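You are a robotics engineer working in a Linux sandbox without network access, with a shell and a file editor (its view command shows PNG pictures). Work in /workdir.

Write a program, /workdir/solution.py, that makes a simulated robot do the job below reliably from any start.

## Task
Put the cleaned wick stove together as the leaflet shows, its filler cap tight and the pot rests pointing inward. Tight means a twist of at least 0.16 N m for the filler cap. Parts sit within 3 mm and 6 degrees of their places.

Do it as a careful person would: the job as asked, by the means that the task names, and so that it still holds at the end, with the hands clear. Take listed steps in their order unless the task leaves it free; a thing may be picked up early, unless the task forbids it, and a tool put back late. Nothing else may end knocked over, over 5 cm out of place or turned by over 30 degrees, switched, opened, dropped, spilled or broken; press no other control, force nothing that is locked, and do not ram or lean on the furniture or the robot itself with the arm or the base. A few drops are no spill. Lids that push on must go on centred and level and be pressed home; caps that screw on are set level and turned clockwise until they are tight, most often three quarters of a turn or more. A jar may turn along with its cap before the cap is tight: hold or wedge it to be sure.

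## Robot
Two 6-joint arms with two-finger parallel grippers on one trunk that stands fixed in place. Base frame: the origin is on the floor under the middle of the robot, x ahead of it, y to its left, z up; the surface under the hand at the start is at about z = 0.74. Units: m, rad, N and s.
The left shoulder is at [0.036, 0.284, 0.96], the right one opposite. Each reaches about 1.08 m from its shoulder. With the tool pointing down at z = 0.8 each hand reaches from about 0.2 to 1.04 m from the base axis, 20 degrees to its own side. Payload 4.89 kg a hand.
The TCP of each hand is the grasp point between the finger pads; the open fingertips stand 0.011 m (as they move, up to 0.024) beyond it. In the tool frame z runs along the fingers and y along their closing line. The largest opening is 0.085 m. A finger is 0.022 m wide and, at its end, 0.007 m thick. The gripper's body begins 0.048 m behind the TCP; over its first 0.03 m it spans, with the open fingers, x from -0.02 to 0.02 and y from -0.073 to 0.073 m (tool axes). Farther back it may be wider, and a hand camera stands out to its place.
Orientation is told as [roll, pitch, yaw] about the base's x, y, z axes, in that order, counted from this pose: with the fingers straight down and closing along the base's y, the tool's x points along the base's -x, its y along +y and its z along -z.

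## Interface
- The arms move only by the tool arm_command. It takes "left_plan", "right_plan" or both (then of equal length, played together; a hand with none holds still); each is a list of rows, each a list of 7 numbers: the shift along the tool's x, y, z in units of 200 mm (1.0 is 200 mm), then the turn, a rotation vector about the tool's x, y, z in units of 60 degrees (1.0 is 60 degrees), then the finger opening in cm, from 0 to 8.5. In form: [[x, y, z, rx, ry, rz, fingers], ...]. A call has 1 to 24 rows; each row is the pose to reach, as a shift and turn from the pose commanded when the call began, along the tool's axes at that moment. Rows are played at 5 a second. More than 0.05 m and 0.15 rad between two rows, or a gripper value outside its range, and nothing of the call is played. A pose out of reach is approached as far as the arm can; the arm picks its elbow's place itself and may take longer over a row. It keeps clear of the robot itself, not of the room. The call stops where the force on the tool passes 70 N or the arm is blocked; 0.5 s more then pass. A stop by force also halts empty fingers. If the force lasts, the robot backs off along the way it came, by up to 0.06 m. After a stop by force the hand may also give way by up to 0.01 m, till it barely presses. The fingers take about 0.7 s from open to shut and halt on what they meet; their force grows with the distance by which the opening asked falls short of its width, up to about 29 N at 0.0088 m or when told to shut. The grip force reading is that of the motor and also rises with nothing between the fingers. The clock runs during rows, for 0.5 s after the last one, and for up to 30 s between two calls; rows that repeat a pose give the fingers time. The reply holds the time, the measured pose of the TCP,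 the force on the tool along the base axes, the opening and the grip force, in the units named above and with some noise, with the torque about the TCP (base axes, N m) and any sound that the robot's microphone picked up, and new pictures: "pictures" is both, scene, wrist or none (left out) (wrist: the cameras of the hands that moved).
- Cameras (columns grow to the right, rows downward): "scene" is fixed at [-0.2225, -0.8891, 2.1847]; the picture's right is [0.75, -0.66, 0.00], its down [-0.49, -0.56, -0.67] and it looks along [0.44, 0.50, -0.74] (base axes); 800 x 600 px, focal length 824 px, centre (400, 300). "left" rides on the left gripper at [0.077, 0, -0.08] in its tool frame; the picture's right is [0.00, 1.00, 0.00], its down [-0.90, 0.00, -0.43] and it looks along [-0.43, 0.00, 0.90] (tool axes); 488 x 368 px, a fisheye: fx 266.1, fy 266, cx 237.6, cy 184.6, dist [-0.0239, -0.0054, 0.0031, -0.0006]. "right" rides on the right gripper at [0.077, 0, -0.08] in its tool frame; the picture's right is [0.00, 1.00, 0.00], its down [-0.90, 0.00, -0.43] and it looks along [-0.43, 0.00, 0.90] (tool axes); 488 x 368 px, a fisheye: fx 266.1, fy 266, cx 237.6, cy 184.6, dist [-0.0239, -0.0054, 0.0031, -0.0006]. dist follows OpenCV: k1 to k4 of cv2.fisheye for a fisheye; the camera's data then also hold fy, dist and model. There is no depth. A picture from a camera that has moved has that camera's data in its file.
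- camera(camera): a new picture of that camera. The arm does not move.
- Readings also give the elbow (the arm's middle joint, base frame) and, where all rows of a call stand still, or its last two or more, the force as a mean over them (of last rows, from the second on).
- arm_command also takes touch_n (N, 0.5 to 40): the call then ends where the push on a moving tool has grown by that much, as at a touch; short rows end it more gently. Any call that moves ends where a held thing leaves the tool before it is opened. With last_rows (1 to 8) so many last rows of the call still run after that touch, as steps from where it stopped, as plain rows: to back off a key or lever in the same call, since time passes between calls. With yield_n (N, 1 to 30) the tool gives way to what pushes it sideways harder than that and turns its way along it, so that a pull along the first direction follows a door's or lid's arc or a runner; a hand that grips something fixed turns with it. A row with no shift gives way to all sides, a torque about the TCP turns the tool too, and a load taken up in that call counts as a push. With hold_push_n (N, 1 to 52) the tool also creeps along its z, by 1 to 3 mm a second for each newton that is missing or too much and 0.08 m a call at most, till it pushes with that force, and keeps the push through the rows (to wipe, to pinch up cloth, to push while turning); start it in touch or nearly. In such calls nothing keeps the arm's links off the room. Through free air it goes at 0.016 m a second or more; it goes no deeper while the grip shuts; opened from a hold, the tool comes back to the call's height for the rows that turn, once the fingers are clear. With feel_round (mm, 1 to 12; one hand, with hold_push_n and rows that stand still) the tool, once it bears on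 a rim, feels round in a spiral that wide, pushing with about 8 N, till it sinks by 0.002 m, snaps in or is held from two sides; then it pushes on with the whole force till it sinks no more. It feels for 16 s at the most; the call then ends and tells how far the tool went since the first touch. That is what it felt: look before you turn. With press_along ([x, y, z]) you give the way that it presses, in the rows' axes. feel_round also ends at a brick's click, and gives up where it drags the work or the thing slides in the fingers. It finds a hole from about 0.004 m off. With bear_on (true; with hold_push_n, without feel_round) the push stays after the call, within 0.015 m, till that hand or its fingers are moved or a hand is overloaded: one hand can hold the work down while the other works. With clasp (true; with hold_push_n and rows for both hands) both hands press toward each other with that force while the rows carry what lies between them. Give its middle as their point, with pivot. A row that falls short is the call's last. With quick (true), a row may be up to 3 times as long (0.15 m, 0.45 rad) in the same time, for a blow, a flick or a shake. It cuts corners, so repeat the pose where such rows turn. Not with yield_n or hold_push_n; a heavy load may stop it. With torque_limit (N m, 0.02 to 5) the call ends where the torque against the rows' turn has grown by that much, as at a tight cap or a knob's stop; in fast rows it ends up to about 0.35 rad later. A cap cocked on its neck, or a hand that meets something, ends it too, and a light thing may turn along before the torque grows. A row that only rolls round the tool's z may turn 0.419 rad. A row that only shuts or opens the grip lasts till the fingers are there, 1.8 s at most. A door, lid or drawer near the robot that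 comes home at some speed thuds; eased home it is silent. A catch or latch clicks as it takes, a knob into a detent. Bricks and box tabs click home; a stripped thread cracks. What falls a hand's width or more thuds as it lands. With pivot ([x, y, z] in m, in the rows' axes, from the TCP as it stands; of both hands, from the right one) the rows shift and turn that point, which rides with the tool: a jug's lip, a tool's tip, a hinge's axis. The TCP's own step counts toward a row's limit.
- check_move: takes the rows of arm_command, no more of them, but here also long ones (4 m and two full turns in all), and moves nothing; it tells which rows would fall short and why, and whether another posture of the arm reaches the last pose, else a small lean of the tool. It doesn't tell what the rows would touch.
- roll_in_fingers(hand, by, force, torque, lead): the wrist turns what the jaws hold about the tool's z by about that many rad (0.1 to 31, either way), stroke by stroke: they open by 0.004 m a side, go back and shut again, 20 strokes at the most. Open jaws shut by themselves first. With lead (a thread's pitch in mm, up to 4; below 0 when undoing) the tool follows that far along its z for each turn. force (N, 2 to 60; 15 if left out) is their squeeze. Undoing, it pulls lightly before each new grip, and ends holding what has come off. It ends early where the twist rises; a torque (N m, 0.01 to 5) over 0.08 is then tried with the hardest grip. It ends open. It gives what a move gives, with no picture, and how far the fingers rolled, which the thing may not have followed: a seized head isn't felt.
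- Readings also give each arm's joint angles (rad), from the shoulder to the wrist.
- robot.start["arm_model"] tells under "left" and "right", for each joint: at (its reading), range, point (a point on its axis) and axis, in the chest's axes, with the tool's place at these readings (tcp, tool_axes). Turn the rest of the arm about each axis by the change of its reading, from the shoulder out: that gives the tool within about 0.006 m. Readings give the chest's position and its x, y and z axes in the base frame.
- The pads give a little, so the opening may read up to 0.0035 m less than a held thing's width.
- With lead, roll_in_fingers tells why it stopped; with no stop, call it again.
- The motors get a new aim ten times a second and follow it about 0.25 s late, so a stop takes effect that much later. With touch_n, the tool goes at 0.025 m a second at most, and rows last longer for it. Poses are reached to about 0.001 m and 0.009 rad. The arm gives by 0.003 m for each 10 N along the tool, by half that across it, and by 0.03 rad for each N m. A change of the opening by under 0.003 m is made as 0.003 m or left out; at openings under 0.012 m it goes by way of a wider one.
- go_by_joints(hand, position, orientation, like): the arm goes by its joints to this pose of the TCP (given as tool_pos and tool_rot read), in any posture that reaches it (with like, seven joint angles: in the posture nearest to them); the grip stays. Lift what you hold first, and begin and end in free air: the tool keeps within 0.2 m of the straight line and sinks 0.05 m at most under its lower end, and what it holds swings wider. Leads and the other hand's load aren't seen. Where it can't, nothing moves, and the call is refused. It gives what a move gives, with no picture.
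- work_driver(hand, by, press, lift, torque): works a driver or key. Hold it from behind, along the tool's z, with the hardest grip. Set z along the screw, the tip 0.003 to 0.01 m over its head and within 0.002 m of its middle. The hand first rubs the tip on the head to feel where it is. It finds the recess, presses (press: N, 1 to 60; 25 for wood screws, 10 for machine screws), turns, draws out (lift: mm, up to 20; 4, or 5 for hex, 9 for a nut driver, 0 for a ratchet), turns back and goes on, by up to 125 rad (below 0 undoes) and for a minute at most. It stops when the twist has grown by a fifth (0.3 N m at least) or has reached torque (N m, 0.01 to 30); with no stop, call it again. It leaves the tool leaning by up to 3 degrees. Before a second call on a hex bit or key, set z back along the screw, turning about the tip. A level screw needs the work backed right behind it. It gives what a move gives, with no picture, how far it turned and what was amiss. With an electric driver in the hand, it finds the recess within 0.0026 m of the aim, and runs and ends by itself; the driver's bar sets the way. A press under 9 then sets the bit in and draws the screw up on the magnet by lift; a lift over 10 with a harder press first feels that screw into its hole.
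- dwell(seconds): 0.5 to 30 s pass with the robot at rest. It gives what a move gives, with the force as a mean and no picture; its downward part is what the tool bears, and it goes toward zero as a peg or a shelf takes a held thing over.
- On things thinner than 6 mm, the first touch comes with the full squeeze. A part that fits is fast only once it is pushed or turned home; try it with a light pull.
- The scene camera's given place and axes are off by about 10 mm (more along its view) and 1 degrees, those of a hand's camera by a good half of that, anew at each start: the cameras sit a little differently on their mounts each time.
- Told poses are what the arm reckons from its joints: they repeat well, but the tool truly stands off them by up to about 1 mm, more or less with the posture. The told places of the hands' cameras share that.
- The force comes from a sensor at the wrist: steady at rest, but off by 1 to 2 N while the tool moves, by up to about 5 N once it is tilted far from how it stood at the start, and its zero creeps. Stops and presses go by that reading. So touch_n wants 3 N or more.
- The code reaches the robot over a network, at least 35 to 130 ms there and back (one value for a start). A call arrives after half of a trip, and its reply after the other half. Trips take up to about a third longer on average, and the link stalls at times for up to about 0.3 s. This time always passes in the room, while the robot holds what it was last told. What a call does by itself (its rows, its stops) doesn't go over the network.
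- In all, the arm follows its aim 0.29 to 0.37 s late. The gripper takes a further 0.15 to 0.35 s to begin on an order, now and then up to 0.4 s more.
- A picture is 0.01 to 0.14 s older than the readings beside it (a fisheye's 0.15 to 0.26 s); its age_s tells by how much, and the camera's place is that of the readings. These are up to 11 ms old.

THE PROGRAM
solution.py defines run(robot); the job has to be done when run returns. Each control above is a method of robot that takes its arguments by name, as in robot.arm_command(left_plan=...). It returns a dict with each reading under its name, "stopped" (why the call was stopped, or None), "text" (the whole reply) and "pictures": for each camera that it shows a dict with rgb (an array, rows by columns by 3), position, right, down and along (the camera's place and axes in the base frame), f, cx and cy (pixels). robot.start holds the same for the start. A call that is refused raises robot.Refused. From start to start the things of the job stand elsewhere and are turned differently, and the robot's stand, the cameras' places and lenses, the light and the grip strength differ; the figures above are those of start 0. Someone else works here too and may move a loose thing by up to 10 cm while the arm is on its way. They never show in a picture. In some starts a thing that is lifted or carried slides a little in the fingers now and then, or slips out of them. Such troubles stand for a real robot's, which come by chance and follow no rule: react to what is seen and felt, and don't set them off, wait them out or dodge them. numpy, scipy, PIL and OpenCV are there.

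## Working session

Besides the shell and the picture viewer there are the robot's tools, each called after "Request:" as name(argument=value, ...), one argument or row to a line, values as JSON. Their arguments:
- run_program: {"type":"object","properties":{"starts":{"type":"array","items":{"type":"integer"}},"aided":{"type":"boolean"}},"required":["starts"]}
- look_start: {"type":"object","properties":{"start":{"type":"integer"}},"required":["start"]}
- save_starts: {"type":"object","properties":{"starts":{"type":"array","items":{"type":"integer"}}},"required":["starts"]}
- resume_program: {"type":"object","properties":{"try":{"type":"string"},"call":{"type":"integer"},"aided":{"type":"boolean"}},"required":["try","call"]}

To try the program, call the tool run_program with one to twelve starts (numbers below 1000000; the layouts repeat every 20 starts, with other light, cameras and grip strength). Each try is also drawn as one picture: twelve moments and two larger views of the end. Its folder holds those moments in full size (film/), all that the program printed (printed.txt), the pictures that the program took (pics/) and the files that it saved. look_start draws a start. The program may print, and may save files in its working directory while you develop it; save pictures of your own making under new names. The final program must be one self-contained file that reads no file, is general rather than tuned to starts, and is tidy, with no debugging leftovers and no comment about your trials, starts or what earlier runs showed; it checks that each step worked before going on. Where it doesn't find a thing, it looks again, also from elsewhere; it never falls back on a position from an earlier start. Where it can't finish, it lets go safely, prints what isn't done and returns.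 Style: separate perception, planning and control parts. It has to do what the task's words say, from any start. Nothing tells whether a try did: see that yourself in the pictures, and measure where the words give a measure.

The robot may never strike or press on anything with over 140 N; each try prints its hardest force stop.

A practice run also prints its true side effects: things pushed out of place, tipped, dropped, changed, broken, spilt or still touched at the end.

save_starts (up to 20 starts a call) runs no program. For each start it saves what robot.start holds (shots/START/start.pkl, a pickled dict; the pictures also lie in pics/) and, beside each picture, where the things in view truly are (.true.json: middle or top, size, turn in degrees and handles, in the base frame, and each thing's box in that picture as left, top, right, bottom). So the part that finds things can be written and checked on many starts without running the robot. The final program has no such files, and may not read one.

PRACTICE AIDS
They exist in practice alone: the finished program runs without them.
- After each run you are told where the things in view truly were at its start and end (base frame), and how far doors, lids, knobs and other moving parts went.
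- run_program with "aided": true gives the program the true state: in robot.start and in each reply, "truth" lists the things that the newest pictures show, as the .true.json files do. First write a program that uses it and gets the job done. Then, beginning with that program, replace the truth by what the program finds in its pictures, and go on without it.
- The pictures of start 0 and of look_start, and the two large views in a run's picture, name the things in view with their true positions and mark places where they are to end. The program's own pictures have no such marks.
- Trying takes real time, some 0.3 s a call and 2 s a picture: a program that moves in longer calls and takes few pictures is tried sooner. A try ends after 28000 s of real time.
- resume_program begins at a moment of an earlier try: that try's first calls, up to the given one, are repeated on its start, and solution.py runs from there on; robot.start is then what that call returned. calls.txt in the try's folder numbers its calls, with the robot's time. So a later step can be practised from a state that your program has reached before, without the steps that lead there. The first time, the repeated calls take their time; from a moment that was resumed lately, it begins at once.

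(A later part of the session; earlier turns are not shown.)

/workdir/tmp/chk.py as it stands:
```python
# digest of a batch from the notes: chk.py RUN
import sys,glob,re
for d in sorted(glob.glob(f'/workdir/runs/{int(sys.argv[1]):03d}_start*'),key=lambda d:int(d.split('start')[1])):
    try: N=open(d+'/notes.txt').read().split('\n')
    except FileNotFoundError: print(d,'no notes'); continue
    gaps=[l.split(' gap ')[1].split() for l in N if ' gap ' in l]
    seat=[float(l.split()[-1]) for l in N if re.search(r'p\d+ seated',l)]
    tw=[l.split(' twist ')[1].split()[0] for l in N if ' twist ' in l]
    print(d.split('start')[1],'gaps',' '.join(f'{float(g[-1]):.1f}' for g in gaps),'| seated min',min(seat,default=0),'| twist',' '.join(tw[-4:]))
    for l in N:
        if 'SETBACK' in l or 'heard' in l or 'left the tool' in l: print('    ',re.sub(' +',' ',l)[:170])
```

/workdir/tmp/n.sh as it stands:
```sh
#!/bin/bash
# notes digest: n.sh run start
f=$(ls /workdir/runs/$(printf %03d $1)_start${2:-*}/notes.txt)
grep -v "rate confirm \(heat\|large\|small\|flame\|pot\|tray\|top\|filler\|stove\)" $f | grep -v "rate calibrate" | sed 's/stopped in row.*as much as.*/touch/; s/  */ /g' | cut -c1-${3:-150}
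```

Request:
run_program(
  starts=[34,27,19,20,21,23,24,25,26,29,30,35],
)

```text
start 34: the program ran to its end; ended at 680 s after 336 calls; force stops 0; side effects: none; picture: runs/020_start34/film.png
truly, at the start (base frame, m): stove tank middle [0.618, 0.132, 0.842], turned -88.0 degrees; small burner sleeve middle [0.537, -0.066, 0.784], turned 178.0 degrees; large burner sleeve middle [0.668, -0.09, 0.784], turned 178.0 degrees; flame spreader middle [0.529, -0.197, 0.757], turned -90.0 degrees; heat shield middle [0.657, -0.233, 0.783], turned 178.0 degrees; top plate middle [0.614, 0.464, 0.752], turned -81.0 degrees; pot rest middle [0.53, 0.321, 0.757], turned 1.0 degrees; pot rest middle [0.612, 0.322, 0.757], turned 1.0 degrees; pot rest middle [0.694, 0.323, 0.757], turned 1.0 degrees; filler cap middle [0.545, -0.296, 0.752], turned -36.0 degrees; orange tray middle [0.615, -0.17, 0.747], turned -92.0 degrees; brown tray middle [0.613, 0.43, 0.747], turned -89.0 degrees; stove leaflet middle [0.897, 0.382, 0.873], turned -87.0 degrees
truly, at the end (base frame, m): stove tank middle [0.618, 0.133, 0.842], turned -88.0 degrees; small burner sleeve middle [0.618, 0.132, 0.89], turned -135.0 degrees; large burner sleeve middle [0.618, 0.134, 0.89], turned 180.0 degrees; flame spreader middle [0.619, 0.132, 0.936], turned -74.0 degrees; heat shield middle [0.618, 0.133, 0.889], turned 179.0 degrees; top plate middle [0.628, 0.133, 0.94], turned -88.0 degrees; pot rest middle [0.647, 0.187, 0.948], turned 61.0 degrees; pot rest middle [0.557, 0.13, 0.948], turned -178.0 degrees; pot rest middle [0.651, 0.08, 0.948], turned -58.0 degrees; filler cap middle [0.517, 0.13, 0.82], turned 59.0 degrees
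The stove is put together.

start 27: the program ran to its end; ended at 837 s after 404 calls; force stops 0; side effects: none; picture: runs/020_start27/film.png
truly, at the start (base frame, m): stove tank middle [0.619, 0.068, 0.842], turned -90.0 degrees; small burner sleeve middle [0.533, -0.12, 0.784], turned 180.0 degrees; large burner sleeve middle [0.7, -0.143, 0.784], turned -98.0 degrees; flame spreader middle [0.539, -0.194, 0.757], turned 93.0 degrees; heat shield middle [0.66, -0.282, 0.783], turned 180.0 degrees; top plate middle [0.627, 0.417, 0.752], turned -85.0 degrees; pot rest middle [0.532, 0.281, 0.757], turned -3.0 degrees; pot rest middle [0.614, 0.276, 0.757], turned -3.0 degrees; pot rest middle [0.696, 0.271, 0.757], turned -3.0 degrees; filler cap middle [0.547, -0.342, 0.752], turned 107.0 degrees; orange tray middle [0.615, -0.22, 0.747], turned -90.0 degrees; brown tray middle [0.622, 0.383, 0.747], turned -93.0 degrees; stove leaflet middle [0.907, 0.428, 0.873], turned -89.0 degrees
truly, at the end (base frame, m): stove tank middle [0.619, 0.068, 0.842], turned -90.0 degrees; small burner sleeve middle [0.619, 0.069, 0.89], turned -122.0 degrees; large burner sleeve middle [0.619, 0.069, 0.89], turned -128.0 degrees; flame spreader middle [0.62, 0.069, 0.936], turned 94.0 degrees; heat shield middle [0.619, 0.068, 0.889], turned 177.0 degrees; top plate middle [0.629, 0.067, 0.94], turned -90.0 degrees; pot rest middle [0.65, 0.015, 0.948], turned -60.0 degrees; pot rest middle [0.558, 0.067, 0.948], turned 180.0 degrees; pot rest middle [0.65, 0.121, 0.948], turned 60.0 degrees; filler cap middle [0.518, 0.068, 0.82], turned -147.0 degrees
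Setback: something is in the way to the filler cap.
Setback: something is in the way to the filler cap.
Setback: something is in the way to the filler cap.
The stove is put together.

start 19: the program ran to its end; ended at 679 s after 337 calls; force stops 0; side effects: none; picture: runs/020_start19/film.png
truly, at the start (base frame, m): stove tank middle [0.605, 0.087, 0.842], turned -93.0 degrees; small burner sleeve middle [0.533, -0.12, 0.784], turned 180.0 degrees; large burner sleeve middle [0.665, -0.138, 0.784], turned 180.0 degrees; flame spreader middle [0.538, -0.256, 0.757], turned -17.0 degrees; heat shield middle [0.66, -0.282, 0.783], turned 180.0 degrees; top plate middle [0.617, 0.423, 0.752], turned -82.0 degrees; pot rest middle [0.531, 0.282, 0.757], turned 0.0 degrees; pot rest middle [0.613, 0.282, 0.757], turned 0.0 degrees; pot rest middle [0.695, 0.282, 0.757], turned 0.0 degrees; filler cap middle [0.525, -0.325, 0.752], turned 180.0 degrees; brown tray middle [0.615, 0.39, 0.747], turned -90.0 degrees; orange tray middle [0.615, -0.22, 0.747], turned -90.0 degrees; stove leaflet middle [0.899, 0.447, 0.873], turned -84.0 degrees
truly, at the end (base frame, m): stove tank middle [0.604, 0.087, 0.842], turned -93.0 degrees; small burner sleeve middle [0.605, 0.088, 0.89], turned -138.0 degrees; large burner sleeve middle [0.605, 0.089, 0.89], turned 132.0 degrees; flame spreader middle [0.605, 0.087, 0.936], turned -19.0 degrees; heat shield middle [0.605, 0.087, 0.889], turned 176.0 degrees; top plate middle [0.614, 0.086, 0.94], turned -93.0 degrees; pot rest middle [0.543, 0.09, 0.948], turned 177.0 degrees; pot rest middle [0.637, 0.138, 0.948], turned 57.0 degrees; pot rest middle [0.632, 0.032, 0.948], turned -63.0 degrees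; filler cap middle [0.504, 0.092, 0.82], turned 136.0 degrees
The stove is put together.

start 20: the program ran to its end; ended at 687 s after 341 calls; force stops 0; side effects: none; picture: runs/020_start20/film.png
truly, at the start (base frame, m): stove tank middle [0.611, -0.013, 0.842], turned -90.0 degrees; small burner sleeve middle [0.533, -0.22, 0.784], turned 180.0 degrees; large burner sleeve middle [0.665, -0.238, 0.784], turned 180.0 degrees; flame spreader middle [0.394, -0.27, 0.753], turned -114.0 degrees; heat shield middle [0.66, -0.382, 0.783], turned 180.0 degrees; top plate middle [0.615, 0.329, 0.752], turned -80.0 degrees; pot rest middle [0.534, 0.185, 0.757], turned 2.0 degrees; pot rest middle [0.615, 0.188, 0.757], turned 2.0 degrees; pot rest middle [0.697, 0.19, 0.757], turned 2.0 degrees; filler cap middle [0.525, -0.425, 0.752], turned 180.0 degrees; orange tray middle [0.615, -0.32, 0.747], turned -90.0 degrees; brown tray middle [0.614, 0.296, 0.747], turned -88.0 degrees; stove leaflet middle [0.913, 0.281, 0.873], turned -93.0 degrees
truly, at the end (base frame, m): stove tank middle [0.611, -0.014, 0.842], turned -90.0 degrees; small burner sleeve middle [0.611, -0.014, 0.89], turned 168.0 degrees; large burner sleeve middle [0.611, -0.013, 0.89], turned 164.0 degrees; flame spreader middle [0.611, -0.014, 0.936], turned -113.0 degrees; heat shield middle [0.611, -0.013, 0.889], turned -166.0 degrees; top plate middle [0.606, -0.022, 0.94], turned 151.0 degrees; pot rest middle [0.55, -0.014, 0.948], turned -179.0 degrees; pot rest middle [0.642, -0.066, 0.948], turned -59.0 degrees; pot rest middle [0.641, 0.041, 0.948], turned 61.0 degrees; filler cap middle [0.51, -0.014, 0.82], turned -128.0 degrees
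The stove is put together.

start 21: the program ran to its end; ended at 701 s after 335 calls; force stops 0; side effects: none; picture: runs/020_start21/film.png
truly, at the start (base frame, m): stove tank middle [0.678, 0.176, 0.842], turned -89.0 degrees; small burner sleeve middle [0.583, -0.02, 0.784], turned 180.0 degrees; large burner sleeve middle [0.715, -0.038, 0.784], turned 180.0 degrees; flame spreader middle [0.469, -0.062, 0.753], turned -87.0 degrees; heat shield middle [0.71, -0.182, 0.783], turned 180.0 degrees; top plate middle [0.67, 0.525, 0.752], turned -86.0 degrees; pot rest middle [0.574, 0.389, 0.757], turned -4.0 degrees; pot rest middle [0.656, 0.384, 0.757], turned -4.0 degrees; pot rest middle [0.738, 0.378, 0.757], turned -4.0 degrees; filler cap middle [0.59, -0.204, 0.752], turned -163.0 degrees; orange tray middle [0.665, -0.12, 0.747], turned -90.0 degrees; brown tray middle [0.665, 0.492, 0.747], turned -94.0 degrees; stove leaflet middle [0.94, 0.448, 0.873], turned -90.0 degrees
truly, at the end (base frame, m): stove tank middle [0.679, 0.175, 0.842], turned -89.0 degrees; small burner sleeve middle [0.679, 0.174, 0.89], turned -133.0 degrees; large burner sleeve middle [0.679, 0.177, 0.89], turned 166.0 degrees; flame spreader middle [0.68, 0.175, 0.936], turned -55.0 degrees; heat shield middle [0.678, 0.175, 0.889], turned -178.0 degrees; top plate middle [0.689, 0.176, 0.94], turned -88.0 degrees; pot rest middle [0.708, 0.229, 0.948], turned 61.0 degrees; pot rest middle [0.616, 0.173, 0.948], turned -179.0 degrees; pot rest middle [0.711, 0.123, 0.948], turned -58.0 degrees; filler cap middle [0.578, 0.173, 0.82], turned -156.0 degrees
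The stove is put together.

start 23: the program ran to its end; ended at 719 s after 343 calls; force stops 0; side effects: none; picture: runs/020_start23/film.png
truly, at the start (base frame, m): stove tank middle [0.612, 0.088, 0.842], turned -88.0 degrees; small burner sleeve middle [0.533, -0.12, 0.784], turned 180.0 degrees; large burner sleeve middle [0.665, -0.138, 0.784], turned 180.0 degrees; flame spreader middle [0.354, -0.147, 0.753], turned 68.0 degrees; heat shield middle [0.66, -0.282, 0.783], turned 180.0 degrees; top plate middle [0.622, 0.42, 0.752], turned -83.0 degrees; pot rest middle [0.533, 0.281, 0.757], turned -1.0 degrees; pot rest middle [0.615, 0.279, 0.757], turned -1.0 degrees; pot rest middle [0.697, 0.277, 0.757], turned -1.0 degrees; filler cap middle [0.525, -0.325, 0.752], turned 180.0 degrees; orange tray middle [0.615, -0.22, 0.747], turned -90.0 degrees; brown tray middle [0.619, 0.387, 0.747], turned -91.0 degrees; stove leaflet middle [0.901, 0.338, 0.873], turned -85.0 degrees
truly, at the end (base frame, m): stove tank middle [0.551, 0.096, 0.842], turned -89.0 degrees; small burner sleeve middle [0.551, 0.097, 0.89], turned -148.0 degrees; large burner sleeve middle [0.551, 0.097, 0.89], turned 137.0 degrees; flame spreader middle [0.552, 0.097, 0.936], turned 118.0 degrees; heat shield middle [0.55, 0.097, 0.889], turned -178.0 degrees; top plate middle [0.562, 0.096, 0.94], turned -89.0 degrees; pot rest middle [0.491, 0.095, 0.948], turned -179.0 degrees; pot rest middle [0.582, 0.149, 0.948], turned 61.0 degrees; pot rest middle [0.584, 0.043, 0.948], turned -59.0 degrees; filler cap middle [0.45, 0.094, 0.82], turned -129.0 degrees
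Setback: the views of the tank don't agree.
The stove is put together.

start 24: the program ran to its end; ended at 800 s after 404 calls; force stops 0; side effects: none; picture: runs/020_start24/film.png
truly, at the start (base frame, m): stove tank middle [0.592, 0.033, 0.842], turned -87.0 degrees; small burner sleeve middle [0.533, -0.17, 0.784], turned 180.0 degrees; large burner sleeve middle [0.665, -0.188, 0.784], turned 180.0 degrees; flame spreader middle [0.359, -0.217, 0.753], turned 178.0 degrees; heat shield middle [0.663, -0.341, 0.783], turned -62.0 degrees; top plate middle [0.631, 0.371, 0.752], turned 77.0 degrees; pot rest middle [0.535, 0.234, 0.757], turned -179.0 degrees; pot rest middle [0.609, 0.229, 0.757], turned -4.0 degrees; pot rest middle [0.691, 0.224, 0.757], turned -4.0 degrees; filler cap middle [0.545, -0.356, 0.752], turned -13.0 degrees; orange tray middle [0.615, -0.27, 0.747], turned -90.0 degrees; brown tray middle [0.618, 0.337, 0.747], turned -94.0 degrees; stove leaflet middle [0.89, 0.352, 0.873], turned -89.0 degrees
truly, at the end (base frame, m): stove tank middle [0.592, 0.033, 0.842], turned -87.0 degrees; small burner sleeve middle [0.592, 0.034, 0.89], turned 152.0 degrees; large burner sleeve middle [0.592, 0.034, 0.89], turned 138.0 degrees; flame spreader middle [0.593, 0.033, 0.936], turned 167.0 degrees; heat shield middle [0.591, 0.033, 0.889], turned -44.0 degrees; top plate middle [0.586, 0.041, 0.94], turned 33.0 degrees; pot rest middle [0.529, 0.029, 0.948], turned -177.0 degrees; pot rest middle [0.619, 0.088, 0.948], turned 63.0 degrees; pot rest middle [0.625, -0.019, 0.948], turned -57.0 degrees; filler cap middle [0.491, 0.027, 0.82], turned -4.0 degrees
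Setback: the tank isn't where it was.
Setback: the fingers didn't get the pot rest.
The stove is put together.

start 25: the program ran to its end; ended at 696 s after 337 calls; force stops 0; side effects: none; picture: runs/020_start25/film.png
truly, at the start (base frame, m): stove tank middle [0.672, 0.035, 0.842], turned -88.0 degrees; small burner sleeve middle [0.583, -0.166, 0.784], turned -179.0 degrees; large burner sleeve middle [0.716, -0.183, 0.784], turned -179.0 degrees; flame spreader middle [0.484, -0.179, 0.753], turned 79.0 degrees; heat shield middle [0.712, -0.327, 0.783], turned -179.0 degrees; top plate middle [0.667, 0.373, 0.752], turned -82.0 degrees; pot rest middle [0.581, 0.232, 0.757], turned 0.0 degrees; pot rest middle [0.663, 0.232, 0.757], turned 0.0 degrees; pot rest middle [0.745, 0.232, 0.757], turned 0.0 degrees; filler cap middle [0.578, -0.371, 0.752], turned -179.0 degrees; brown tray middle [0.665, 0.34, 0.747], turned -90.0 degrees; orange tray middle [0.666, -0.265, 0.747], turned -89.0 degrees; stove leaflet middle [0.955, 0.312, 0.873], turned -87.0 degrees
truly, at the end (base frame, m): stove tank middle [0.672, 0.035, 0.842], turned -88.0 degrees; small burner sleeve middle [0.672, 0.036, 0.89], turned 168.0 degrees; large burner sleeve middle [0.672, 0.037, 0.89], turned -133.0 degrees; flame spreader middle [0.672, 0.035, 0.936], turned 127.0 degrees; heat shield middle [0.672, 0.036, 0.889], turned -167.0 degrees; top plate middle [0.666, 0.025, 0.94], turned 151.0 degrees; pot rest middle [0.703, -0.018, 0.948], turned -59.0 degrees; pot rest middle [0.609, 0.033, 0.948], turned -178.0 degrees; pot rest middle [0.701, 0.089, 0.948], turned 61.0 degrees; filler cap middle [0.571, 0.032, 0.82], turned -158.0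 degrees
The stove is put together.

start 26: the program ran to its end; ended at 713 s after 342 calls; force stops 0; side effects: none; picture: runs/020_start26/film.png
truly, at the start (base frame, m): stove tank middle [0.593, 0.09, 0.842], turned -86.0 degrees; small burner sleeve middle [0.533, -0.12, 0.784], turned 180.0 degrees; large burner sleeve middle [0.665, -0.138, 0.784], turned 180.0 degrees; flame spreader middle [0.376, -0.194, 0.753], turned 93.0 degrees; heat shield middle [0.66, -0.282, 0.783], turned 180.0 degrees; top plate middle [0.617, 0.423, 0.752], turned -82.0 degrees; pot rest middle [0.531, 0.282, 0.757], turned 0.0 degrees; pot rest middle [0.613, 0.282, 0.757], turned 0.0 degrees; pot rest middle [0.695, 0.282, 0.757], turned 0.0 degrees; filler cap middle [0.556, -0.3, 0.752], turned 94.0 degrees; orange tray middle [0.615, -0.22, 0.747], turned -90.0 degrees; brown tray middle [0.615, 0.39, 0.747], turned -90.0 degrees
truly, at the end (base frame, m): stove tank middle [0.592, 0.09, 0.842], turned -86.0 degrees; small burner sleeve middle [0.593, 0.091, 0.89], turned -131.0 degrees; large burner sleeve middle [0.592, 0.091, 0.89], turned 139.0 degrees; flame spreader middle [0.593, 0.09, 0.936], turned 143.0 degrees; heat shield middle [0.593, 0.09, 0.889], turned -176.0 degrees; top plate middle [0.602, 0.091, 0.94], turned -86.0 degrees; pot rest middle [0.619, 0.145, 0.948], turned 64.0 degrees; pot rest middle [0.531, 0.087, 0.948], turned -176.0 degrees; pot rest middle [0.626, 0.04, 0.948], turned -56.0 degrees; filler cap middle [0.491, 0.083, 0.82], turned 82.0 degrees
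The stove is put together.

start 29: the program ran to its end; ended at 759 s after 364 calls; force stops 0; side effects: none; picture: runs/020_start29/film.png
truly, at the start (base frame, m): stove tank middle [0.624, 0.088, 0.842], turned -88.0 degrees; small burner sleeve middle [0.533, -0.12, 0.784], turned 180.0 degrees; large burner sleeve middle [0.665, -0.138, 0.784], turned 180.0 degrees; flame spreader middle [0.385, -0.212, 0.753], turned 95.0 degrees; heat shield middle [0.66, -0.282, 0.783], turned 180.0 degrees; top plate middle [0.617, 0.423, 0.752], turned -82.0 degrees; pot rest middle [0.531, 0.282, 0.757], turned 0.0 degrees; pot rest middle [0.613, 0.282, 0.757], turned 0.0 degrees; pot rest middle [0.695, 0.282, 0.757], turned 0.0 degrees; filler cap middle [0.539, -0.297, 0.752], turned -45.0 degrees; orange tray middle [0.615, -0.22, 0.747], turned -90.0 degrees; brown tray middle [0.615, 0.39, 0.747], turned -90.0 degrees; stove leaflet middle [0.868, 0.352, 0.873], turned -91.0 degrees
truly, at the end (base frame, m): stove tank middle [0.624, 0.088, 0.842], turned -88.0 degrees; small burner sleeve middle [0.624, 0.089, 0.89], turned -133.0 degrees; large burner sleeve middle [0.624, 0.09, 0.89], turned 140.0 degrees; flame spreader middle [0.624, 0.088, 0.936], turned 145.0 degrees; heat shield middle [0.623, 0.089, 0.889], turned -178.0 degrees; top plate middle [0.634, 0.089, 0.94], turned -88.0 degrees; pot rest middle [0.653, 0.143, 0.948], turned 62.0 degrees; pot rest middle [0.562, 0.087, 0.948], turned -178.0 degrees; pot rest middle [0.656, 0.036, 0.948], turned -58.0 degrees; filler cap middle [0.523, 0.085, 0.82], turned -40.0 degrees
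Setback: the part slipped out of the fingers.
The stove is put together.

start 30: the program ran to its end; ended at 679 s after 336 calls; force stops 0; side effects: none; picture: runs/020_start30/film.png
truly, at the start (base frame, m): stove tank middle [0.679, 0.043, 0.842], turned -91.0 degrees; small burner sleeve middle [0.604, -0.168, 0.784], turned 176.0 degrees; large burner sleeve middle [0.734, -0.196, 0.784], turned 176.0 degrees; flame spreader middle [0.59, -0.306, 0.757], turned 24.0 degrees; heat shield middle [0.718, -0.339, 0.783], turned 176.0 degrees; top plate middle [0.669, 0.372, 0.752], turned -80.0 degrees; pot rest middle [0.588, 0.228, 0.757], turned 2.0 degrees; pot rest middle [0.67, 0.23, 0.757], turned 2.0 degrees; pot rest middle [0.752, 0.233, 0.757], turned 2.0 degrees; filler cap middle [0.618, -0.382, 0.752], turned -3.0 degrees; brown tray middle [0.668, 0.338, 0.747], turned -88.0 degrees; orange tray middle [0.678, -0.274, 0.747], turned -94.0 degrees; stove leaflet middle [0.95, 0.306, 0.873], turned -84.0 degrees
truly, at the end (base frame, m): stove tank middle [0.678, 0.043, 0.842], turned -91.0 degrees; small burner sleeve middle [0.679, 0.044, 0.89], turned 159.0 degrees; large burner sleeve middle [0.678, 0.045, 0.89], turned -139.0 degrees; flame spreader middle [0.679, 0.044, 0.936], turned 24.0 degrees; heat shield middle [0.677, 0.044, 0.889], turned -170.0 degrees; top plate middle [0.672, 0.034, 0.94], turned 149.0 degrees; pot rest middle [0.707, -0.012, 0.948], turned -62.0 degrees; pot rest middle [0.616, 0.044, 0.948], turned 178.0 degrees; pot rest middle [0.709, 0.095, 0.948], turned 59.0 degrees; filler cap middle [0.577, 0.046, 0.82], turned -65.0 degrees
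The stove is put together.

start 35: the program ran to its end; ended at 702 s after 338 calls; force stops 0; side effects: none; picture: runs/020_start35/film.png
truly, at the start (base frame, m): stove tank middle [0.722, 0.121, 0.842], turned -91.0 degrees; small burner sleeve middle [0.633, -0.07, 0.784], turned 180.0 degrees; large burner sleeve middle [0.765, -0.088, 0.784], turned 180.0 degrees; flame spreader middle [0.548, -0.119, 0.753], turned -175.0 degrees; heat shield middle [0.76, -0.232, 0.783], turned 180.0 degrees; top plate middle [0.717, 0.48, 0.752], turned -85.0 degrees; pot rest middle [0.624, 0.343, 0.757], turned -3.0 degrees; pot rest middle [0.706, 0.339, 0.757], turned -3.0 degrees; pot rest middle [0.788, 0.335, 0.757], turned -3.0 degrees; filler cap middle [0.625, -0.275, 0.752], turned 180.0 degrees; orange tray middle [0.715, -0.17, 0.747], turned -90.0 degrees; brown tray middle [0.713, 0.447, 0.747], turned -93.0 degrees
truly, at the end (base frame, m): stove tank middle [0.722, 0.121, 0.842], turned -91.0 degrees; small burner sleeve middle [0.723, 0.121, 0.89], turned -137.0 degrees; large burner sleeve middle [0.722, 0.122, 0.89], turned 147.0 degrees; flame spreader middle [0.723, 0.122, 0.936], turned -176.0 degrees; heat shield middle [0.723, 0.122, 0.889], turned -169.0 degrees; top plate middle [0.716, 0.112, 0.94], turned 149.0 degrees; pot rest middle [0.754, 0.173, 0.948], turned 59.0 degrees; pot rest middle [0.751, 0.067, 0.948], turned -61.0 degrees; pot rest middle [0.745, 0.412, 0.757], turned -16.0 degrees; filler cap middle [0.621, 0.123, 0.82], turned 134.0 degrees
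Setback: the fingers didn't get the pot rest.
Setback: there's no way to take the pot rest.
Setback: there's no way to take the pot rest.
Setback: there's no way to take the pot rest.
Not done: pot rest
```

```bash
cd /workdir; python3 tmp/chk.py 20; tmp/n.sh 20 35 190 | awk '/SETBACK/{f=1} f{print}' | cut -d' ' -f2,4- | head -20; echo; tmp/n.sh 20 27 190 | grep -E "plan filler|stop|SETBACK|finds filler|found filler" | head -14 | cut -d' ' -f2,4-; echo;  tmp/n.sh 20 24 190 | grep -B4 -A6 SETBACK | cut -d' ' -f2,4-
```

```text
19 gaps -1.8 0.4 0.8 0.0 0.4 0.6 0.2 0.0 -0.1 | seated min 0.54 | twist 0.26 0.26 0.30 0.30
20 gaps -1.7 0.5 0.2 -0.2 1.4 0.6 0.1 -0.2 0.6 | seated min 0.56 | twist 0.21 0.24 0.26 0.30
21 gaps -0.8 0.7 0.4 -0.1 0.9 0.3 0.3 0.5 0.8 | seated min 0.53 | twist 0.21 0.27 0.28 0.29
23 gaps -1.4 0.2 0.7 0.4 0.9 0.3 0.1 1.1 0.1 | seated min 0.48 | twist 0.19 0.25 0.27 0.30
      32.6 r71/9 c15 p6 SETBACK the views of the tank don't agree
24 gaps -2.1 0.3 0.7 -0.2 0.7 1.7 1.0 0.5 0.1 | seated min 0.52 | twist 0.07 0.23 0.27 0.29
      543.0 r918/40 c270 p62 SETBACK the tank isn't where it was
      693.3 r1182/46 c345 p83 SETBACK the fingers didn't get the pot rest
25 gaps -1.7 0.4 0.5 -0.1 1.3 1.4 -0.5 0.6 0.8 | seated min 0.58 | twist 0.21 0.28 0.27 0.32
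26 gaps -0.9 0.8 0.9 -0.0 0.1 -0.0 0.1 0.3 -0.0 | seated min 0.51 | twist 0.28 0.27 0.28 0.31
27 gaps -1.6 0.8 1.2 -0.4 0.9 0.1 -0.1 0.3 -0.1 | seated min 0.48 | twist 0.26 0.28 0.23 0.40
      123.4 r271/31 c51 p22 SETBACK something is in the way to the filler cap
      154.3 r321/34 c66 p27 SETBACK something is in the way to the filler cap
      188.3 r373/37 c81 p32 SETBACK something is in the way to the filler cap
29 gaps -0.5 0.5 0.8 0.2 0.7 0.5 0.8 0.2 -0.1 | seated min 0.52 | twist 0.25 0.27 0.29 0.28
      546.3 r904/38 c251 p60 stop left [655.9 359.2 902.2 -0.1 -0.2 37.6] w 0.00 F [-0.6 1.1 -0.7] Tz 0.01 stopped in row 4 (left hand): the held thing left the tool; the comm
      546.3 r904/38 c251 p60 SETBACK the part slipped out of the fingers
30 gaps -1.4 1.1 0.8 0.2 0.2 -0.1 -0.0 0.7 0.1 | seated min 0.53 | twist 0.23 0.25 0.18 0.39
34 gaps -1.2 0.4 0.5 -0.4 0.7 0.2 0.3 0.2 0.3 | seated min 0.54 | twist 0.24 0.26 0.29 0.29
35 gaps -0.3 0.9 0.7 0.2 1.8 -0.2 0.6 0.3 | seated min 0.45 | twist 0.28 0.25 0.30 0.43
      662.3 r1086/48 c317 p80 SETBACK the fingers didn't get the pot rest
      673.6 r1109/53 c325 p83 SETBACK there's no way to take the pot rest
      685.7 r1132/55 c331 p86 SETBACK there's no way to take the pot rest
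      695.8 r1162/57 c337 p89 SETBACK there's no way to take the pot rest
662.3 c317 p80 SETBACK the fingers didn't get the pot rest
673.6 c325 p83 rate follow_tank stove tank [722.7 121.3 738.6 0. 0. -1.1] 0.62
673.6 c325 p83 finds pot rest [756.4 409.3 742.3 0. 0. -16. ] 0.59 [924.6 203.5 751.2 91.5 -93. -51. ] 0.60 [896.5 416. 749.1 -47.7 45.8 -81.1] 0.47 [ 586.7 510.2 768.6 -122.5 -124
673.6 c325 p83 found pot rest [924.6 203.5 751.2 91.5 -93. -51. ] 0.60
673.6 c325 p83 SETBACK there's no way to take the pot rest
685.7 c331 p86 rate follow_tank stove tank [722.7 121.1 738.8 0. 0. -1.2] 0.60
685.7 c331 p86 SETBACK there's no way to take the pot rest
695.8 c337 p89 rate follow_tank stove tank [722.7 121.2 738.8 0. 0. -1.2] 0.64
695.8 c337 p89 SETBACK there's no way to take the pot rest

47.6 c23 p10 finds filler cap [839.5 310.4 744.9 0. -0. 0. ] 0.25
101.8 c44 p20 finds filler cap [ 548.3 -342.7 744.8 -0. -0. 0. ] 0.57
101.8 c44 p20 found filler cap [ 548.3 -342.7 744.8 -0. -0. 0. ] 0.57
101.8 c44 p20 plan filler cap right [ 548.3 -342.7 769.3 -0. -0. 0. ] 0.05 False
123.4 c51 p22 stop right [ 547.9 -342.8 774.6 -0.5 0.1 0.2] w 50.40 F [1.3 0. 1.9] Tz 0.01 touch
123.4 c51 p22 SETBACK something is in the way to the filler cap
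134.7 c59 p25 plan filler cap right [ 546.9 -342.6 769. -0.1 0. 30. ] 0.08 False
154.3 c66 p27 stop right [ 548. -342.8 774.5 -0.3 0.1 30.3] w 50.40 F [0.5 1.4 2.2] Tz 0.00 touch
154.3 c66 p27 SETBACK something is in the way to the filler cap
166.9 c74 p30 plan filler cap right [ 547.6 -342.8 769. -0.1 0. 60. ] 0.19 False
188.3 c81 p32 stop right [ 547.3 -342.7 774.7 -0.2 -0.1 59.9] w 50.40 F [ 1.3 -0.3 1.2] Tz 0.01 touch
188.3 c81 p32 SETBACK something is in the way to the filler cap
200.1 c89 p35 plan filler cap right [ 547.1 -343. 768.8 0.2 0. -105. ] 0.76 False
250.7 c108 p40 stop right [517.9 67.7 841.9 -0.3 -0.7 0.1] w 34.10 F [ 1.5 -0.6 1.2] Tz 0.00 touch

539.3 c267 p61 rate follow_held top plate [588.5 30.2 978.7 0.1 -0.2 2.7] 0.72
539.3 c267 p61 rate look_at_work stove tank [589.7 31.8 740.5 -0. 0. 3. ] 0.36
543.0 c270 p62 rate follow_held top plate [589.5 31.1 957.6 -0.2 -0.2 2.8] 0.71
543.0 c270 p62 rate look_at_work stove tank [589.7 31.8 740.5 -0. 0. 3. ] 0.32
543.0 c270 p62 SETBACK the tank isn't where it was
560.3 c275 p62 stop left [583.9 288.6 770.5 0.5 -0.2 -30.1] w 38.00 F [ 0.1 -1.5 -1.3] Tz -0.04 touch
578.3 c284 p65 rate follow_tank stove tank [592.3 32.4 740.1 -0. 0. 3.1] 0.73
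578.3 c284 p65 plan top plate left [585.1 426.3 769.2 -0.2 0.3 29.9] 0.06 False
588.6 c287 p66 rate follow_tank stove tank [590.7 32.3 740.3 -0. 0. 2.9] 0.72
612.1 c299 p70 rate follow_held top plate [621.2 357.4 764.8 -0.3 0.2 59.4] 0.72
616.5 c301 p71 rate follow_held top plate [592.3 31. 977.6 1.1 -0.6 3.1] 0.67
--
673.8 c337 p81 seated pot rest [-0.8 -0.2 0.7 -0.3 1. 0.1] 0.65
673.8 c337 p81 rate check_seated pot rest [630.5 -29.1 935.4 0.3 0.9 -57.1] 0.65
673.8 c337 p81 plan pot rest left [521.5 233.9 772.2 0.3 -0.3 0.2] 0.82 False
677.9 c339 p82 rate follow_tank stove tank [590.1 31.6 740. -0. 0. 3. ] 0.67
693.3 c345 p83 SETBACK the fingers didn't get the pot rest
704.7 c353 p86 rate follow_tank stove tank [590. 31.8 740.3 -0. 0. 3. ] 0.67
704.7 c353 p86 finds pot rest [ 549.7 311.7 742.9 -0. 0. -157.6] 0.65
704.7 c353 p86 found pot rest [ 549.7 311.7 742.9 -0. 0. -157.6] 0.65
704.7 c353 p86 plan pot rest left [549.7 311.7 771.9 0. 0. 22.4] 0.05 False
728.7 c363 p89 rate follow_held pot rest [ 549.9 312.1 763.4 -0.5 0.2 -157.9] 0.56
728.7 c363 p89 rate follow_held pot rest [ 550.1 312.3 762.8 -0.7 0.1 -157.8] 0.56
```

```bash
cd /workdir; ls; wc -l src/*; cat tmp/mk.sh; cat tmp/hooks.py
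```

```text
pics
runs
shots
solution.py
src
src_v1
src_v2
start0
tmp
  132 src/a_head.py
  147 src/b_shapes.py
  232 src/c_fit.py
  117 src/d_search.py
  155 src/d_world.py
   78 src/e_a_paths.py
  240 src/e_b_plan.py
   93 src/f_arm.py
  385 src/g_job.py
 1579 total
#!/bin/bash
cd /workdir; cat src/[a-x]_*.py tmp/hooks.py $1 > solution.py; python3 -m pyflakes solution.py 2>/dev/null | grep -v redefinition; python3 -c "import solution"


# ---- development hooks ----
import time, pickle, sys, traceback, inspect
T0=time.time(); LOG=[]; NOTES=[]; CUR={}
np.set_printoptions(precision=1,suppress=True,linewidth=200)
def pv(p): return np.r_[p[:3,3]*1000,Rotation.from_matrix(p[:3,:3]).as_rotvec()/DEG]
def note(*a):
    NOTES.append(f"{CUR.get('t',0):6.1f} r{time.time()-T0:.0f}/{time.process_time():.0f} c{CUR.get('n',0)} p{len(LOG)-1} "+' '.join('%.2f'%x if isinstance(x,float) else str(x) for x in a))
def snap():
    A=CUR.get('A')
    if A and LOG: LOG[-1]['things']=[(t.shape.name,t.pose.copy(),'arm' if isinstance(t.carrier,Arm) else 'base' if t.carrier else None) for t in A.world.things]
_pic=Arm.picture
def _picture(self):
    snap(); CUR['n']=CUR.get('n',0)+1
    r=self.robot.camera(camera=self.side); d=r['pictures'][self.side]
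    tag='/'.join(f.function for f in inspect.stack()[1:4][::-1])
    LOG.append(dict(data={k:v for k,v in d.items() if k!='rgb'},png=cv2.imencode('.png',d['rgb'])[1],tool=self.pose,opening=self.opening,mount=self.mount.pose.copy(),tag=tag,side=self.side,truth=r.get('truth')))
    return Picture(d,self.mount,self.pose,self.opening)
Arm.picture=_picture
_rd=Arm._read
def _read(self,reply):
    s=_rd(self,reply); 
    if 'pictures' in reply and reply is not self.robot.start: CUR['n']=CUR.get('n',0)+1
    CUR['t']=reply['t']
    heard=[l for l in reply['text'].split('\n') if 'heard' in l or 'short' in l]
    if s or heard: note('   stop',self.side,pv(self.pose@DOWN),'w',self.opening*1000,'F',self.force,'Tz',float(self.torque[2]),(s or '')[:90],heard)
    return s
Arm._read=_read
_ini=Assembler.__init__
def _init(self,robot): _ini(self,robot); CUR['A']=self
Assembler.__init__=_init
_rat=World.rating
def _rating(self,thing,pictures):
    r=_rat(self,thing,pictures); f=inspect.stack()[1].function
    note('      rate',f,thing.shape.name,pv(thing.pose),r); return r
World.rating=_rating
_fm=World.find_missing
def _find(self,*a,**k):
    n=len(self.things); _fm(self,*a,**k)
    for t in self.things[n:]: note('  found',t.shape.name,pv(t.pose),agreement(t,a[0],self.things))
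World.find_missing=_find
_sb=Setback.__init__
def _sbi(self,m): Exception.__init__(self,m); note('SETBACK',m)
Setback.__init__=_sbi
_run=run
def run(robot):
    try: _run(robot)
    finally:
        snap(); pickle.dump(LOG,open('log.pkl','wb')); open('notes.txt','w').write('\n'.join(NOTES))

Assembler.ATTEMPTS=4
```

```bash
cd /workdir; cat src/a_head.py src/b_shapes.py
```

```text
"""Assembles the wick stove in the leaflet's order with the two hand cameras as the only eyes."""
import functools
import itertools

import cv2
import numpy as np
from scipy.spatial.transform import Rotation

MM = 0.001
DEG = np.pi / 180
UP = np.array([0.0, 0.0, 1.0])


# ======================================================================================
# Geometry
# ======================================================================================

def frame(position=(0, 0, 0), axes=np.eye(3)):
    pose = np.eye(4)
    pose[:3, :3], pose[:3, 3] = axes, position
    return pose


def turn(vector):
    return Rotation.from_rotvec(np.array(vector, float)).as_matrix()


def turn_between(start, goal):
    """Rotation vector, in the base's axes, that takes one pose's axes to another's."""
    return Rotation.from_matrix(goal[:3, :3] @ start[:3, :3].T).as_rotvec()


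def upright(position, yaw=0.0):
    return frame(position, turn(UP * yaw))


def inverse(pose):
    return frame(-pose[:3, :3].T @ pose[:3, 3], pose[:3, :3].T)


def apply(pose, points):
    return np.asarray(points) @ pose[:3, :3].T + pose[:3, 3]


def shifted(pose, shift):
    return frame(pose[:3, 3] + shift, pose[:3, :3])


def nudged(pose, step):
    """The pose shifted by step[:3] and turned about its own origin by step[3:]."""
    return frame(pose[:3, 3] + step[:3], turn(step[3:]) @ pose[:3, :3])


def offset(start, goal):
    return np.r_[goal[:3, 3] - start[:3, 3], turn_between(start, goal)]


def yaw_of(pose):
    return np.arctan2(pose[1, 0], pose[0, 0])


def tilt_of(pose):
    return np.arccos(np.clip(pose[2, 2], -1, 1))


def heading(angle):
    angle = np.asarray(angle, float)
    return np.stack([np.cos(angle), np.sin(angle), np.zeros_like(angle)], -1)


def wrapped(angle, period=2 * np.pi):
    return (angle + period / 2) % period - period / 2


def unit(vectors):
    return vectors / (np.linalg.norm(vectors, axis=-1, keepdims=True) + 1e-12)


def span(low, high, start, step):
    """Where along the lines start + t * step a coordinate lies between low and high."""
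    step = np.where(np.abs(step) < 1e-9, 1e-9, step)
    a, b = (low - start) / step, (high - start) / step
    return np.minimum(a, b), np.maximum(a, b)


class Tube:
    """An upright hollow or solid cylinder; sizes in mm."""

    def __init__(self, inner, outer, bottom, top, at=(0, 0)):
        self.inner, self.outer, self.bottom, self.top = (v * MM for v in (inner, outer, bottom, top))
        self.at = np.array(at[:2]) * MM

    def _within(self, radius, start, step):
        start, step = start[:, :2] - self.at, step[:, :2]
        square = (step ** 2).sum(1) + 1e-12
        middle = -(start * step).sum(1) / square
        half = middle ** 2 - ((start ** 2).sum(1) - radius ** 2) / square
        half = np.where(half > 0, np.sqrt(np.abs(half)), -1e3)
        return middle - half, middle + half

    def cuts(self, start, step, margin):
        """Which of the segments from start to start + step pass through the body."""
        enter, leave = span(self.bottom - margin, self.top + margin, start[:, 2], step[:, 2])
        near, far = self._within(self.outer + margin, start, step)
        enter, leave = np.maximum(np.maximum(enter, near), 0), np.minimum(np.minimum(leave, far), 1)
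        if not self.inner:
            return enter < leave
        near, far = self._within(self.inner - margin, start, step)
        return (enter < leave) & ~((near <= enter) & (leave <= far))

    def distance(self, points):
        radius = np.linalg.norm(points[:, :2] - self.at, axis=1)
        across = np.maximum(radius - self.outer, self.inner - radius if self.inner else -1)
        along = np.maximum(points[:, 2] - self.top, self.bottom - points[:, 2])
        return np.hypot(np.maximum(across, 0), np.maximum(along, 0)) + np.minimum(np.maximum(across, along), 0)


class Box:
    """A box between two corners; sizes in mm."""

    def __init__(self, corner, opposite):
        self.low, self.high = np.minimum(corner, opposite) * MM, np.maximum(corner, opposite) * MM

    def cuts(self, start, step, margin):
        enter, leave = span(self.low - margin, self.high + margin, start, step)
        return np.maximum(enter.max(1), 0) < np.minimum(leave.min(1), 1)

    def distance(self, points):
        outside = np.maximum(self.low - points, points - self.high)
        return np.linalg.norm(np.maximum(outside, 0), axis=1) + np.minimum(outside.max(1), 0)


# ======================================================================================
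# The parts and the hand
# ======================================================================================

def ring(radius, height, at=(0, 0), count=None):
    """Points and tangents of a level circle; sizes in mm."""
    count = count or int(np.clip(2.2 * radius, 14, 110))
    angles = (np.arange(count) + 0.5) * 2 * np.pi / count
    return (heading(angles) * radius + [at[0], at[1], height]) * MM, heading(angles + np.pi / 2)


def line(start, end, pitch=2.5):
    """Points and tangents of a straight edge, short of its corners; sizes in mm."""
    start, end = np.array(start, float), np.array(end, float)
    count = max(int(np.linalg.norm(end - start) / pitch), 2)
    points = np.linspace(start, end, count + 2)[1:-1]
    return points * MM, np.tile(unit(end - start), (count, 1))


def flanks(radius, bottom, top, at=(0, 0), count=8):
    """Points on the axis of an upright cylinder and its radius: its outline depends on the eye."""
    axis = np.linspace([at[0], at[1], bottom], [at[0], at[1], top], count + 2)[1:-1]
    return np.c_[axis, np.full(count, radius)] * MM


class Shape:
    """A rigid thing: the bodies that fill it and the edges that a camera can see on it.

    The origin lies at its foot. It looks the same after a turn by period; a round one has none.
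    The core of a small thing is a few points well inside it, in mm. Its falls are the other
    ways in which it can lie, as rotation vectors in degrees.
    """

    def __init__(self, name, bodies, edges, cylinders=(), period=0.0, core=(), falls=()):
        self.name, self.bodies, self.period = name, bodies, period
        self.core, self.falls = np.array(core) * MM, falls
        self.points = np.vstack([points for points, _ in edges])
        self.tangents = np.vstack([tangents for _, tangents in edges])
        self.cylinders = np.vstack(cylinders) if cylinders else np.zeros((0, 4))
        self.radius = np.hypot(*self.points[:, :2].T).max()

    def edges(self, eye):
        """Points and tangents of all edges as seen from eye, in the shape's own frame."""
        axis, radius = self.cylinders[:, :3], self.cylinders[:, 3]
        to_eye = eye - axis
        bearing = np.arctan2(to_eye[:, 1], to_eye[:, 0])
        spread = np.arccos(np.minimum(radius / (np.hypot(to_eye[:, 0], to_eye[:, 1]) + 1e-9), 1))
        sides = [axis + radius[:, None] * heading(bearing + sign * spread) for sign in (-1, 1)]
        return np.vstack([self.points] + sides), np.vstack([self.tangents, np.tile(UP, (2 * len(axis), 1))])

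    def hides(self, points, eye, margin):
        step = eye - points
        start = points + unit(step) * MM
        return np.any([body.cuts(start, step, margin) for body in self.bodies], axis=0)

    def distance(self, points):
        return np.min([body.distance(points) for body in self.bodies], axis=0)


def sleeve(name, inner, outer, height, seams=()):
    edges = [ring(radius, z) for radius in (inner, outer) for z in (0, height)] + [ring(outer, z) for z in seams]
    return Shape(name, [Tube(inner, outer, 0, height)], edges, [flanks(outer, 0, height, count=14)], falls=[(0, 90, 0)])


def tank_shape():
    bodies = [Tube(0, 121, 0, 56.5), Tube(0, 117, 0, 58.3), Tube(0, 68.8, 107, 109.5), Tube(0, 22, 109, 118.5),
              Tube(39.5, 42, 109, 116), Tube(57.5, 61, 109, 116), Tube(0, 12.1, 58, 84, NECK)]
    edges = [ring(69.1, 109.6), ring(21.9, 118.9), ring(57.2, 116.8), ring(39.4, 116.6), ring(119, 58.6, count=80),
             ring(122.4, 30.5, count=60), ring(10.1, 84.2, NECK, 36), ring(12.1, 59, NECK, 16)]
    cylinders = [flanks(12.5, 62, 82, NECK, 6)]
    for at in POSTS:
        bodies += [Tube(0, 5.8, 58, 189, at), Tube(0, 8.8, 189, 192, at), Tube(0, 3.3, 192, 205, at)]
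        edges.append(ring(8.9, 191.8, at, 24))
        cylinders.append(flanks(5.85, 62, 186, at, 20))
    return Shape("stove tank", bodies, edges, cylinders, 360 * DEG)


def plate_shape():
    bodies = [Tube(52, 98, 0, 1), Tube(95.6, 99.2, 0, 13.7)] + [Tube(0, 2.9, 1, 14, at) for at in PEGS]
    edges = [ring(51.5, 0.8), ring(99.4, 13.8), ring(95.5, 13.8)]
    for at in POSTS:
        bodies.append(Tube(4.2, 10.6, 0, 6.7, at))
        edges += [ring(10.7, 6.8, at, 24), ring(4.1, 6.8, at)]
    return Shape("top plate", bodies, edges + [ring(1.6, 16, at, 10) for at in PEGS],
                 [flanks(3, 3, 13, at, 3) for at in PEGS], 120 * DEG)


def rest_shape():
    """The origin lies under the middle between the two holes; the nose points along -x."""
    end, side, top, tip, cheek = 18.4, 6.9, 26, -42.2, 5
    edges = [line((end, -side, z), (end, side, z)) for z in (0, top)]
    edges += [line((tip, -cheek, z), (tip, cheek, z)) for z in (top - 4, top)]
    edges += [line((-end, -side, 0), (-end, side, 0)), ring(3.7, top, (-10.5, 0)), ring(3.7, top, (10.5, 0))]
    for y, nose in ((-side, -cheek), (side, cheek)):
        edges += [line((-end, y, z), (end, y, z)) for z in (0, top)]
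        edges += [line((x, y, 0), (x, y, top)) for x in (-end, end)]
        edges += [line((tip, nose, top), (-end, nose, top)), line((tip, nose, top - 4), (-end, nose, top - 13))]
    bodies = [Box((-end, -side, 0), (end, side, top)), Box((tip, -cheek, 22), (-end, cheek, top)),
              Box((-30, -cheek, 17.5), (-end, cheek, top))]
    return Shape("pot rest", bodies, edges, period=360 * DEG, core=[(x, 0, 21) for x in range(-32, 17, 8)],
                 falls=[(90, 0, 0), (-90, 0, 0), (180, 0, 0)])


def tray_shape():
    """Only the rim, which may stand in a finger's way."""
    x, y, top = 135, 150, 14
    bodies, edges = [], []
    for side in (-1, 1):
        bodies += [Box((side * x, -y, 0), (side * (x - 7), y, top)), Box((-x, side * y, 0), (x, side * (y - 7), top))]
        edges += [line((side * x, 15 - y, top), (side * x, y - 15, top), 6),
                  line((15 - x, side * y, top), (x - 15, side * y, top), 6)]
    return Shape("tray", bodies, edges, period=180 * DEG)


NECK = (-100.9, 0)
POSTS = [108 * heading(angle * DEG) for angle in (0, 120, 240)]
PEGS = [radius * heading(angle * DEG) for angle in (60, 180, 300) for radius in (63, 84)]
TANK, PLATE, REST, TRAY = tank_shape(), plate_shape(), rest_shape(), tray_shape()
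SMALL = sleeve("small burner sleeve", 25.3, 28.5, 80, [76.8])
LARGE = sleeve("large burner sleeve", 44.3, 47.5, 80, [76.8])
SHIELD = sleeve("heat shield", 62.9, 66.4, 78)
SPREADER = Shape("flame spreader", [Tube(0, 24, 0, 7), Tube(0, 29, 7, 9), Tube(0, 7.8, 9, 25)],
                 [ring(29, 9.1), ring(8, 25.2), ring(5.6, 27.5)], [flanks(7.9, 13, 25, count=5)],
                 core=20 * heading(np.arange(6)) + 6 * UP, falls=[(0, 143, 0)])
CAP = Shape("filler cap", [Tube(0, 17, 0, 14), Tube(0, 15, 14, 16)],
            [ring(15.1, 16.2), ring(17.2, 13.8), ring(17.2, 0)], [flanks(17.2, 0, 14, count=5)],
            core=10 * heading(np.arange(6)) + 9 * UP, falls=[(0, 90, 0)])


def finger_reach(opening):
    """How far the fingertips stand beyond the TCP."""
    return np.interp(opening, [0, 0.015, 0.03, 0.06, 0.085], [0.024, 0.024, 0.023, 0.019, 0.011])


def hand_bodies(opening):
    """Boxes that enclose the fingers, their links and the gripper's body, in the tool frame."""
    half, tip = opening / 2 / MM, finger_reach(opening) / MM
    bodies = [Box((-19, -40, -85), (19, 40, -52)), Box((-13, -69, -85), (13, 69, -52))]
    for side in (-1, 1):
        bodies += [Box((-11, side * half, tip - 38), (11, side * (half + 7), tip)),
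                   Box((-8, side * half, tip - 38), (8, side * (half + 13), tip - 6)),
                   Box((-19, side * (half - 3), tip - 62), (19, side * (half + 18), tip - 37)),
                   Box((-19, side * max(half - 9, 0), -52), (19, side * (half + 18), tip - 62)),
                   Box((-13, side * half, -52), (13, side * max(half + 36, 51 + half / 2), tip - 37))]
    return bodies
```

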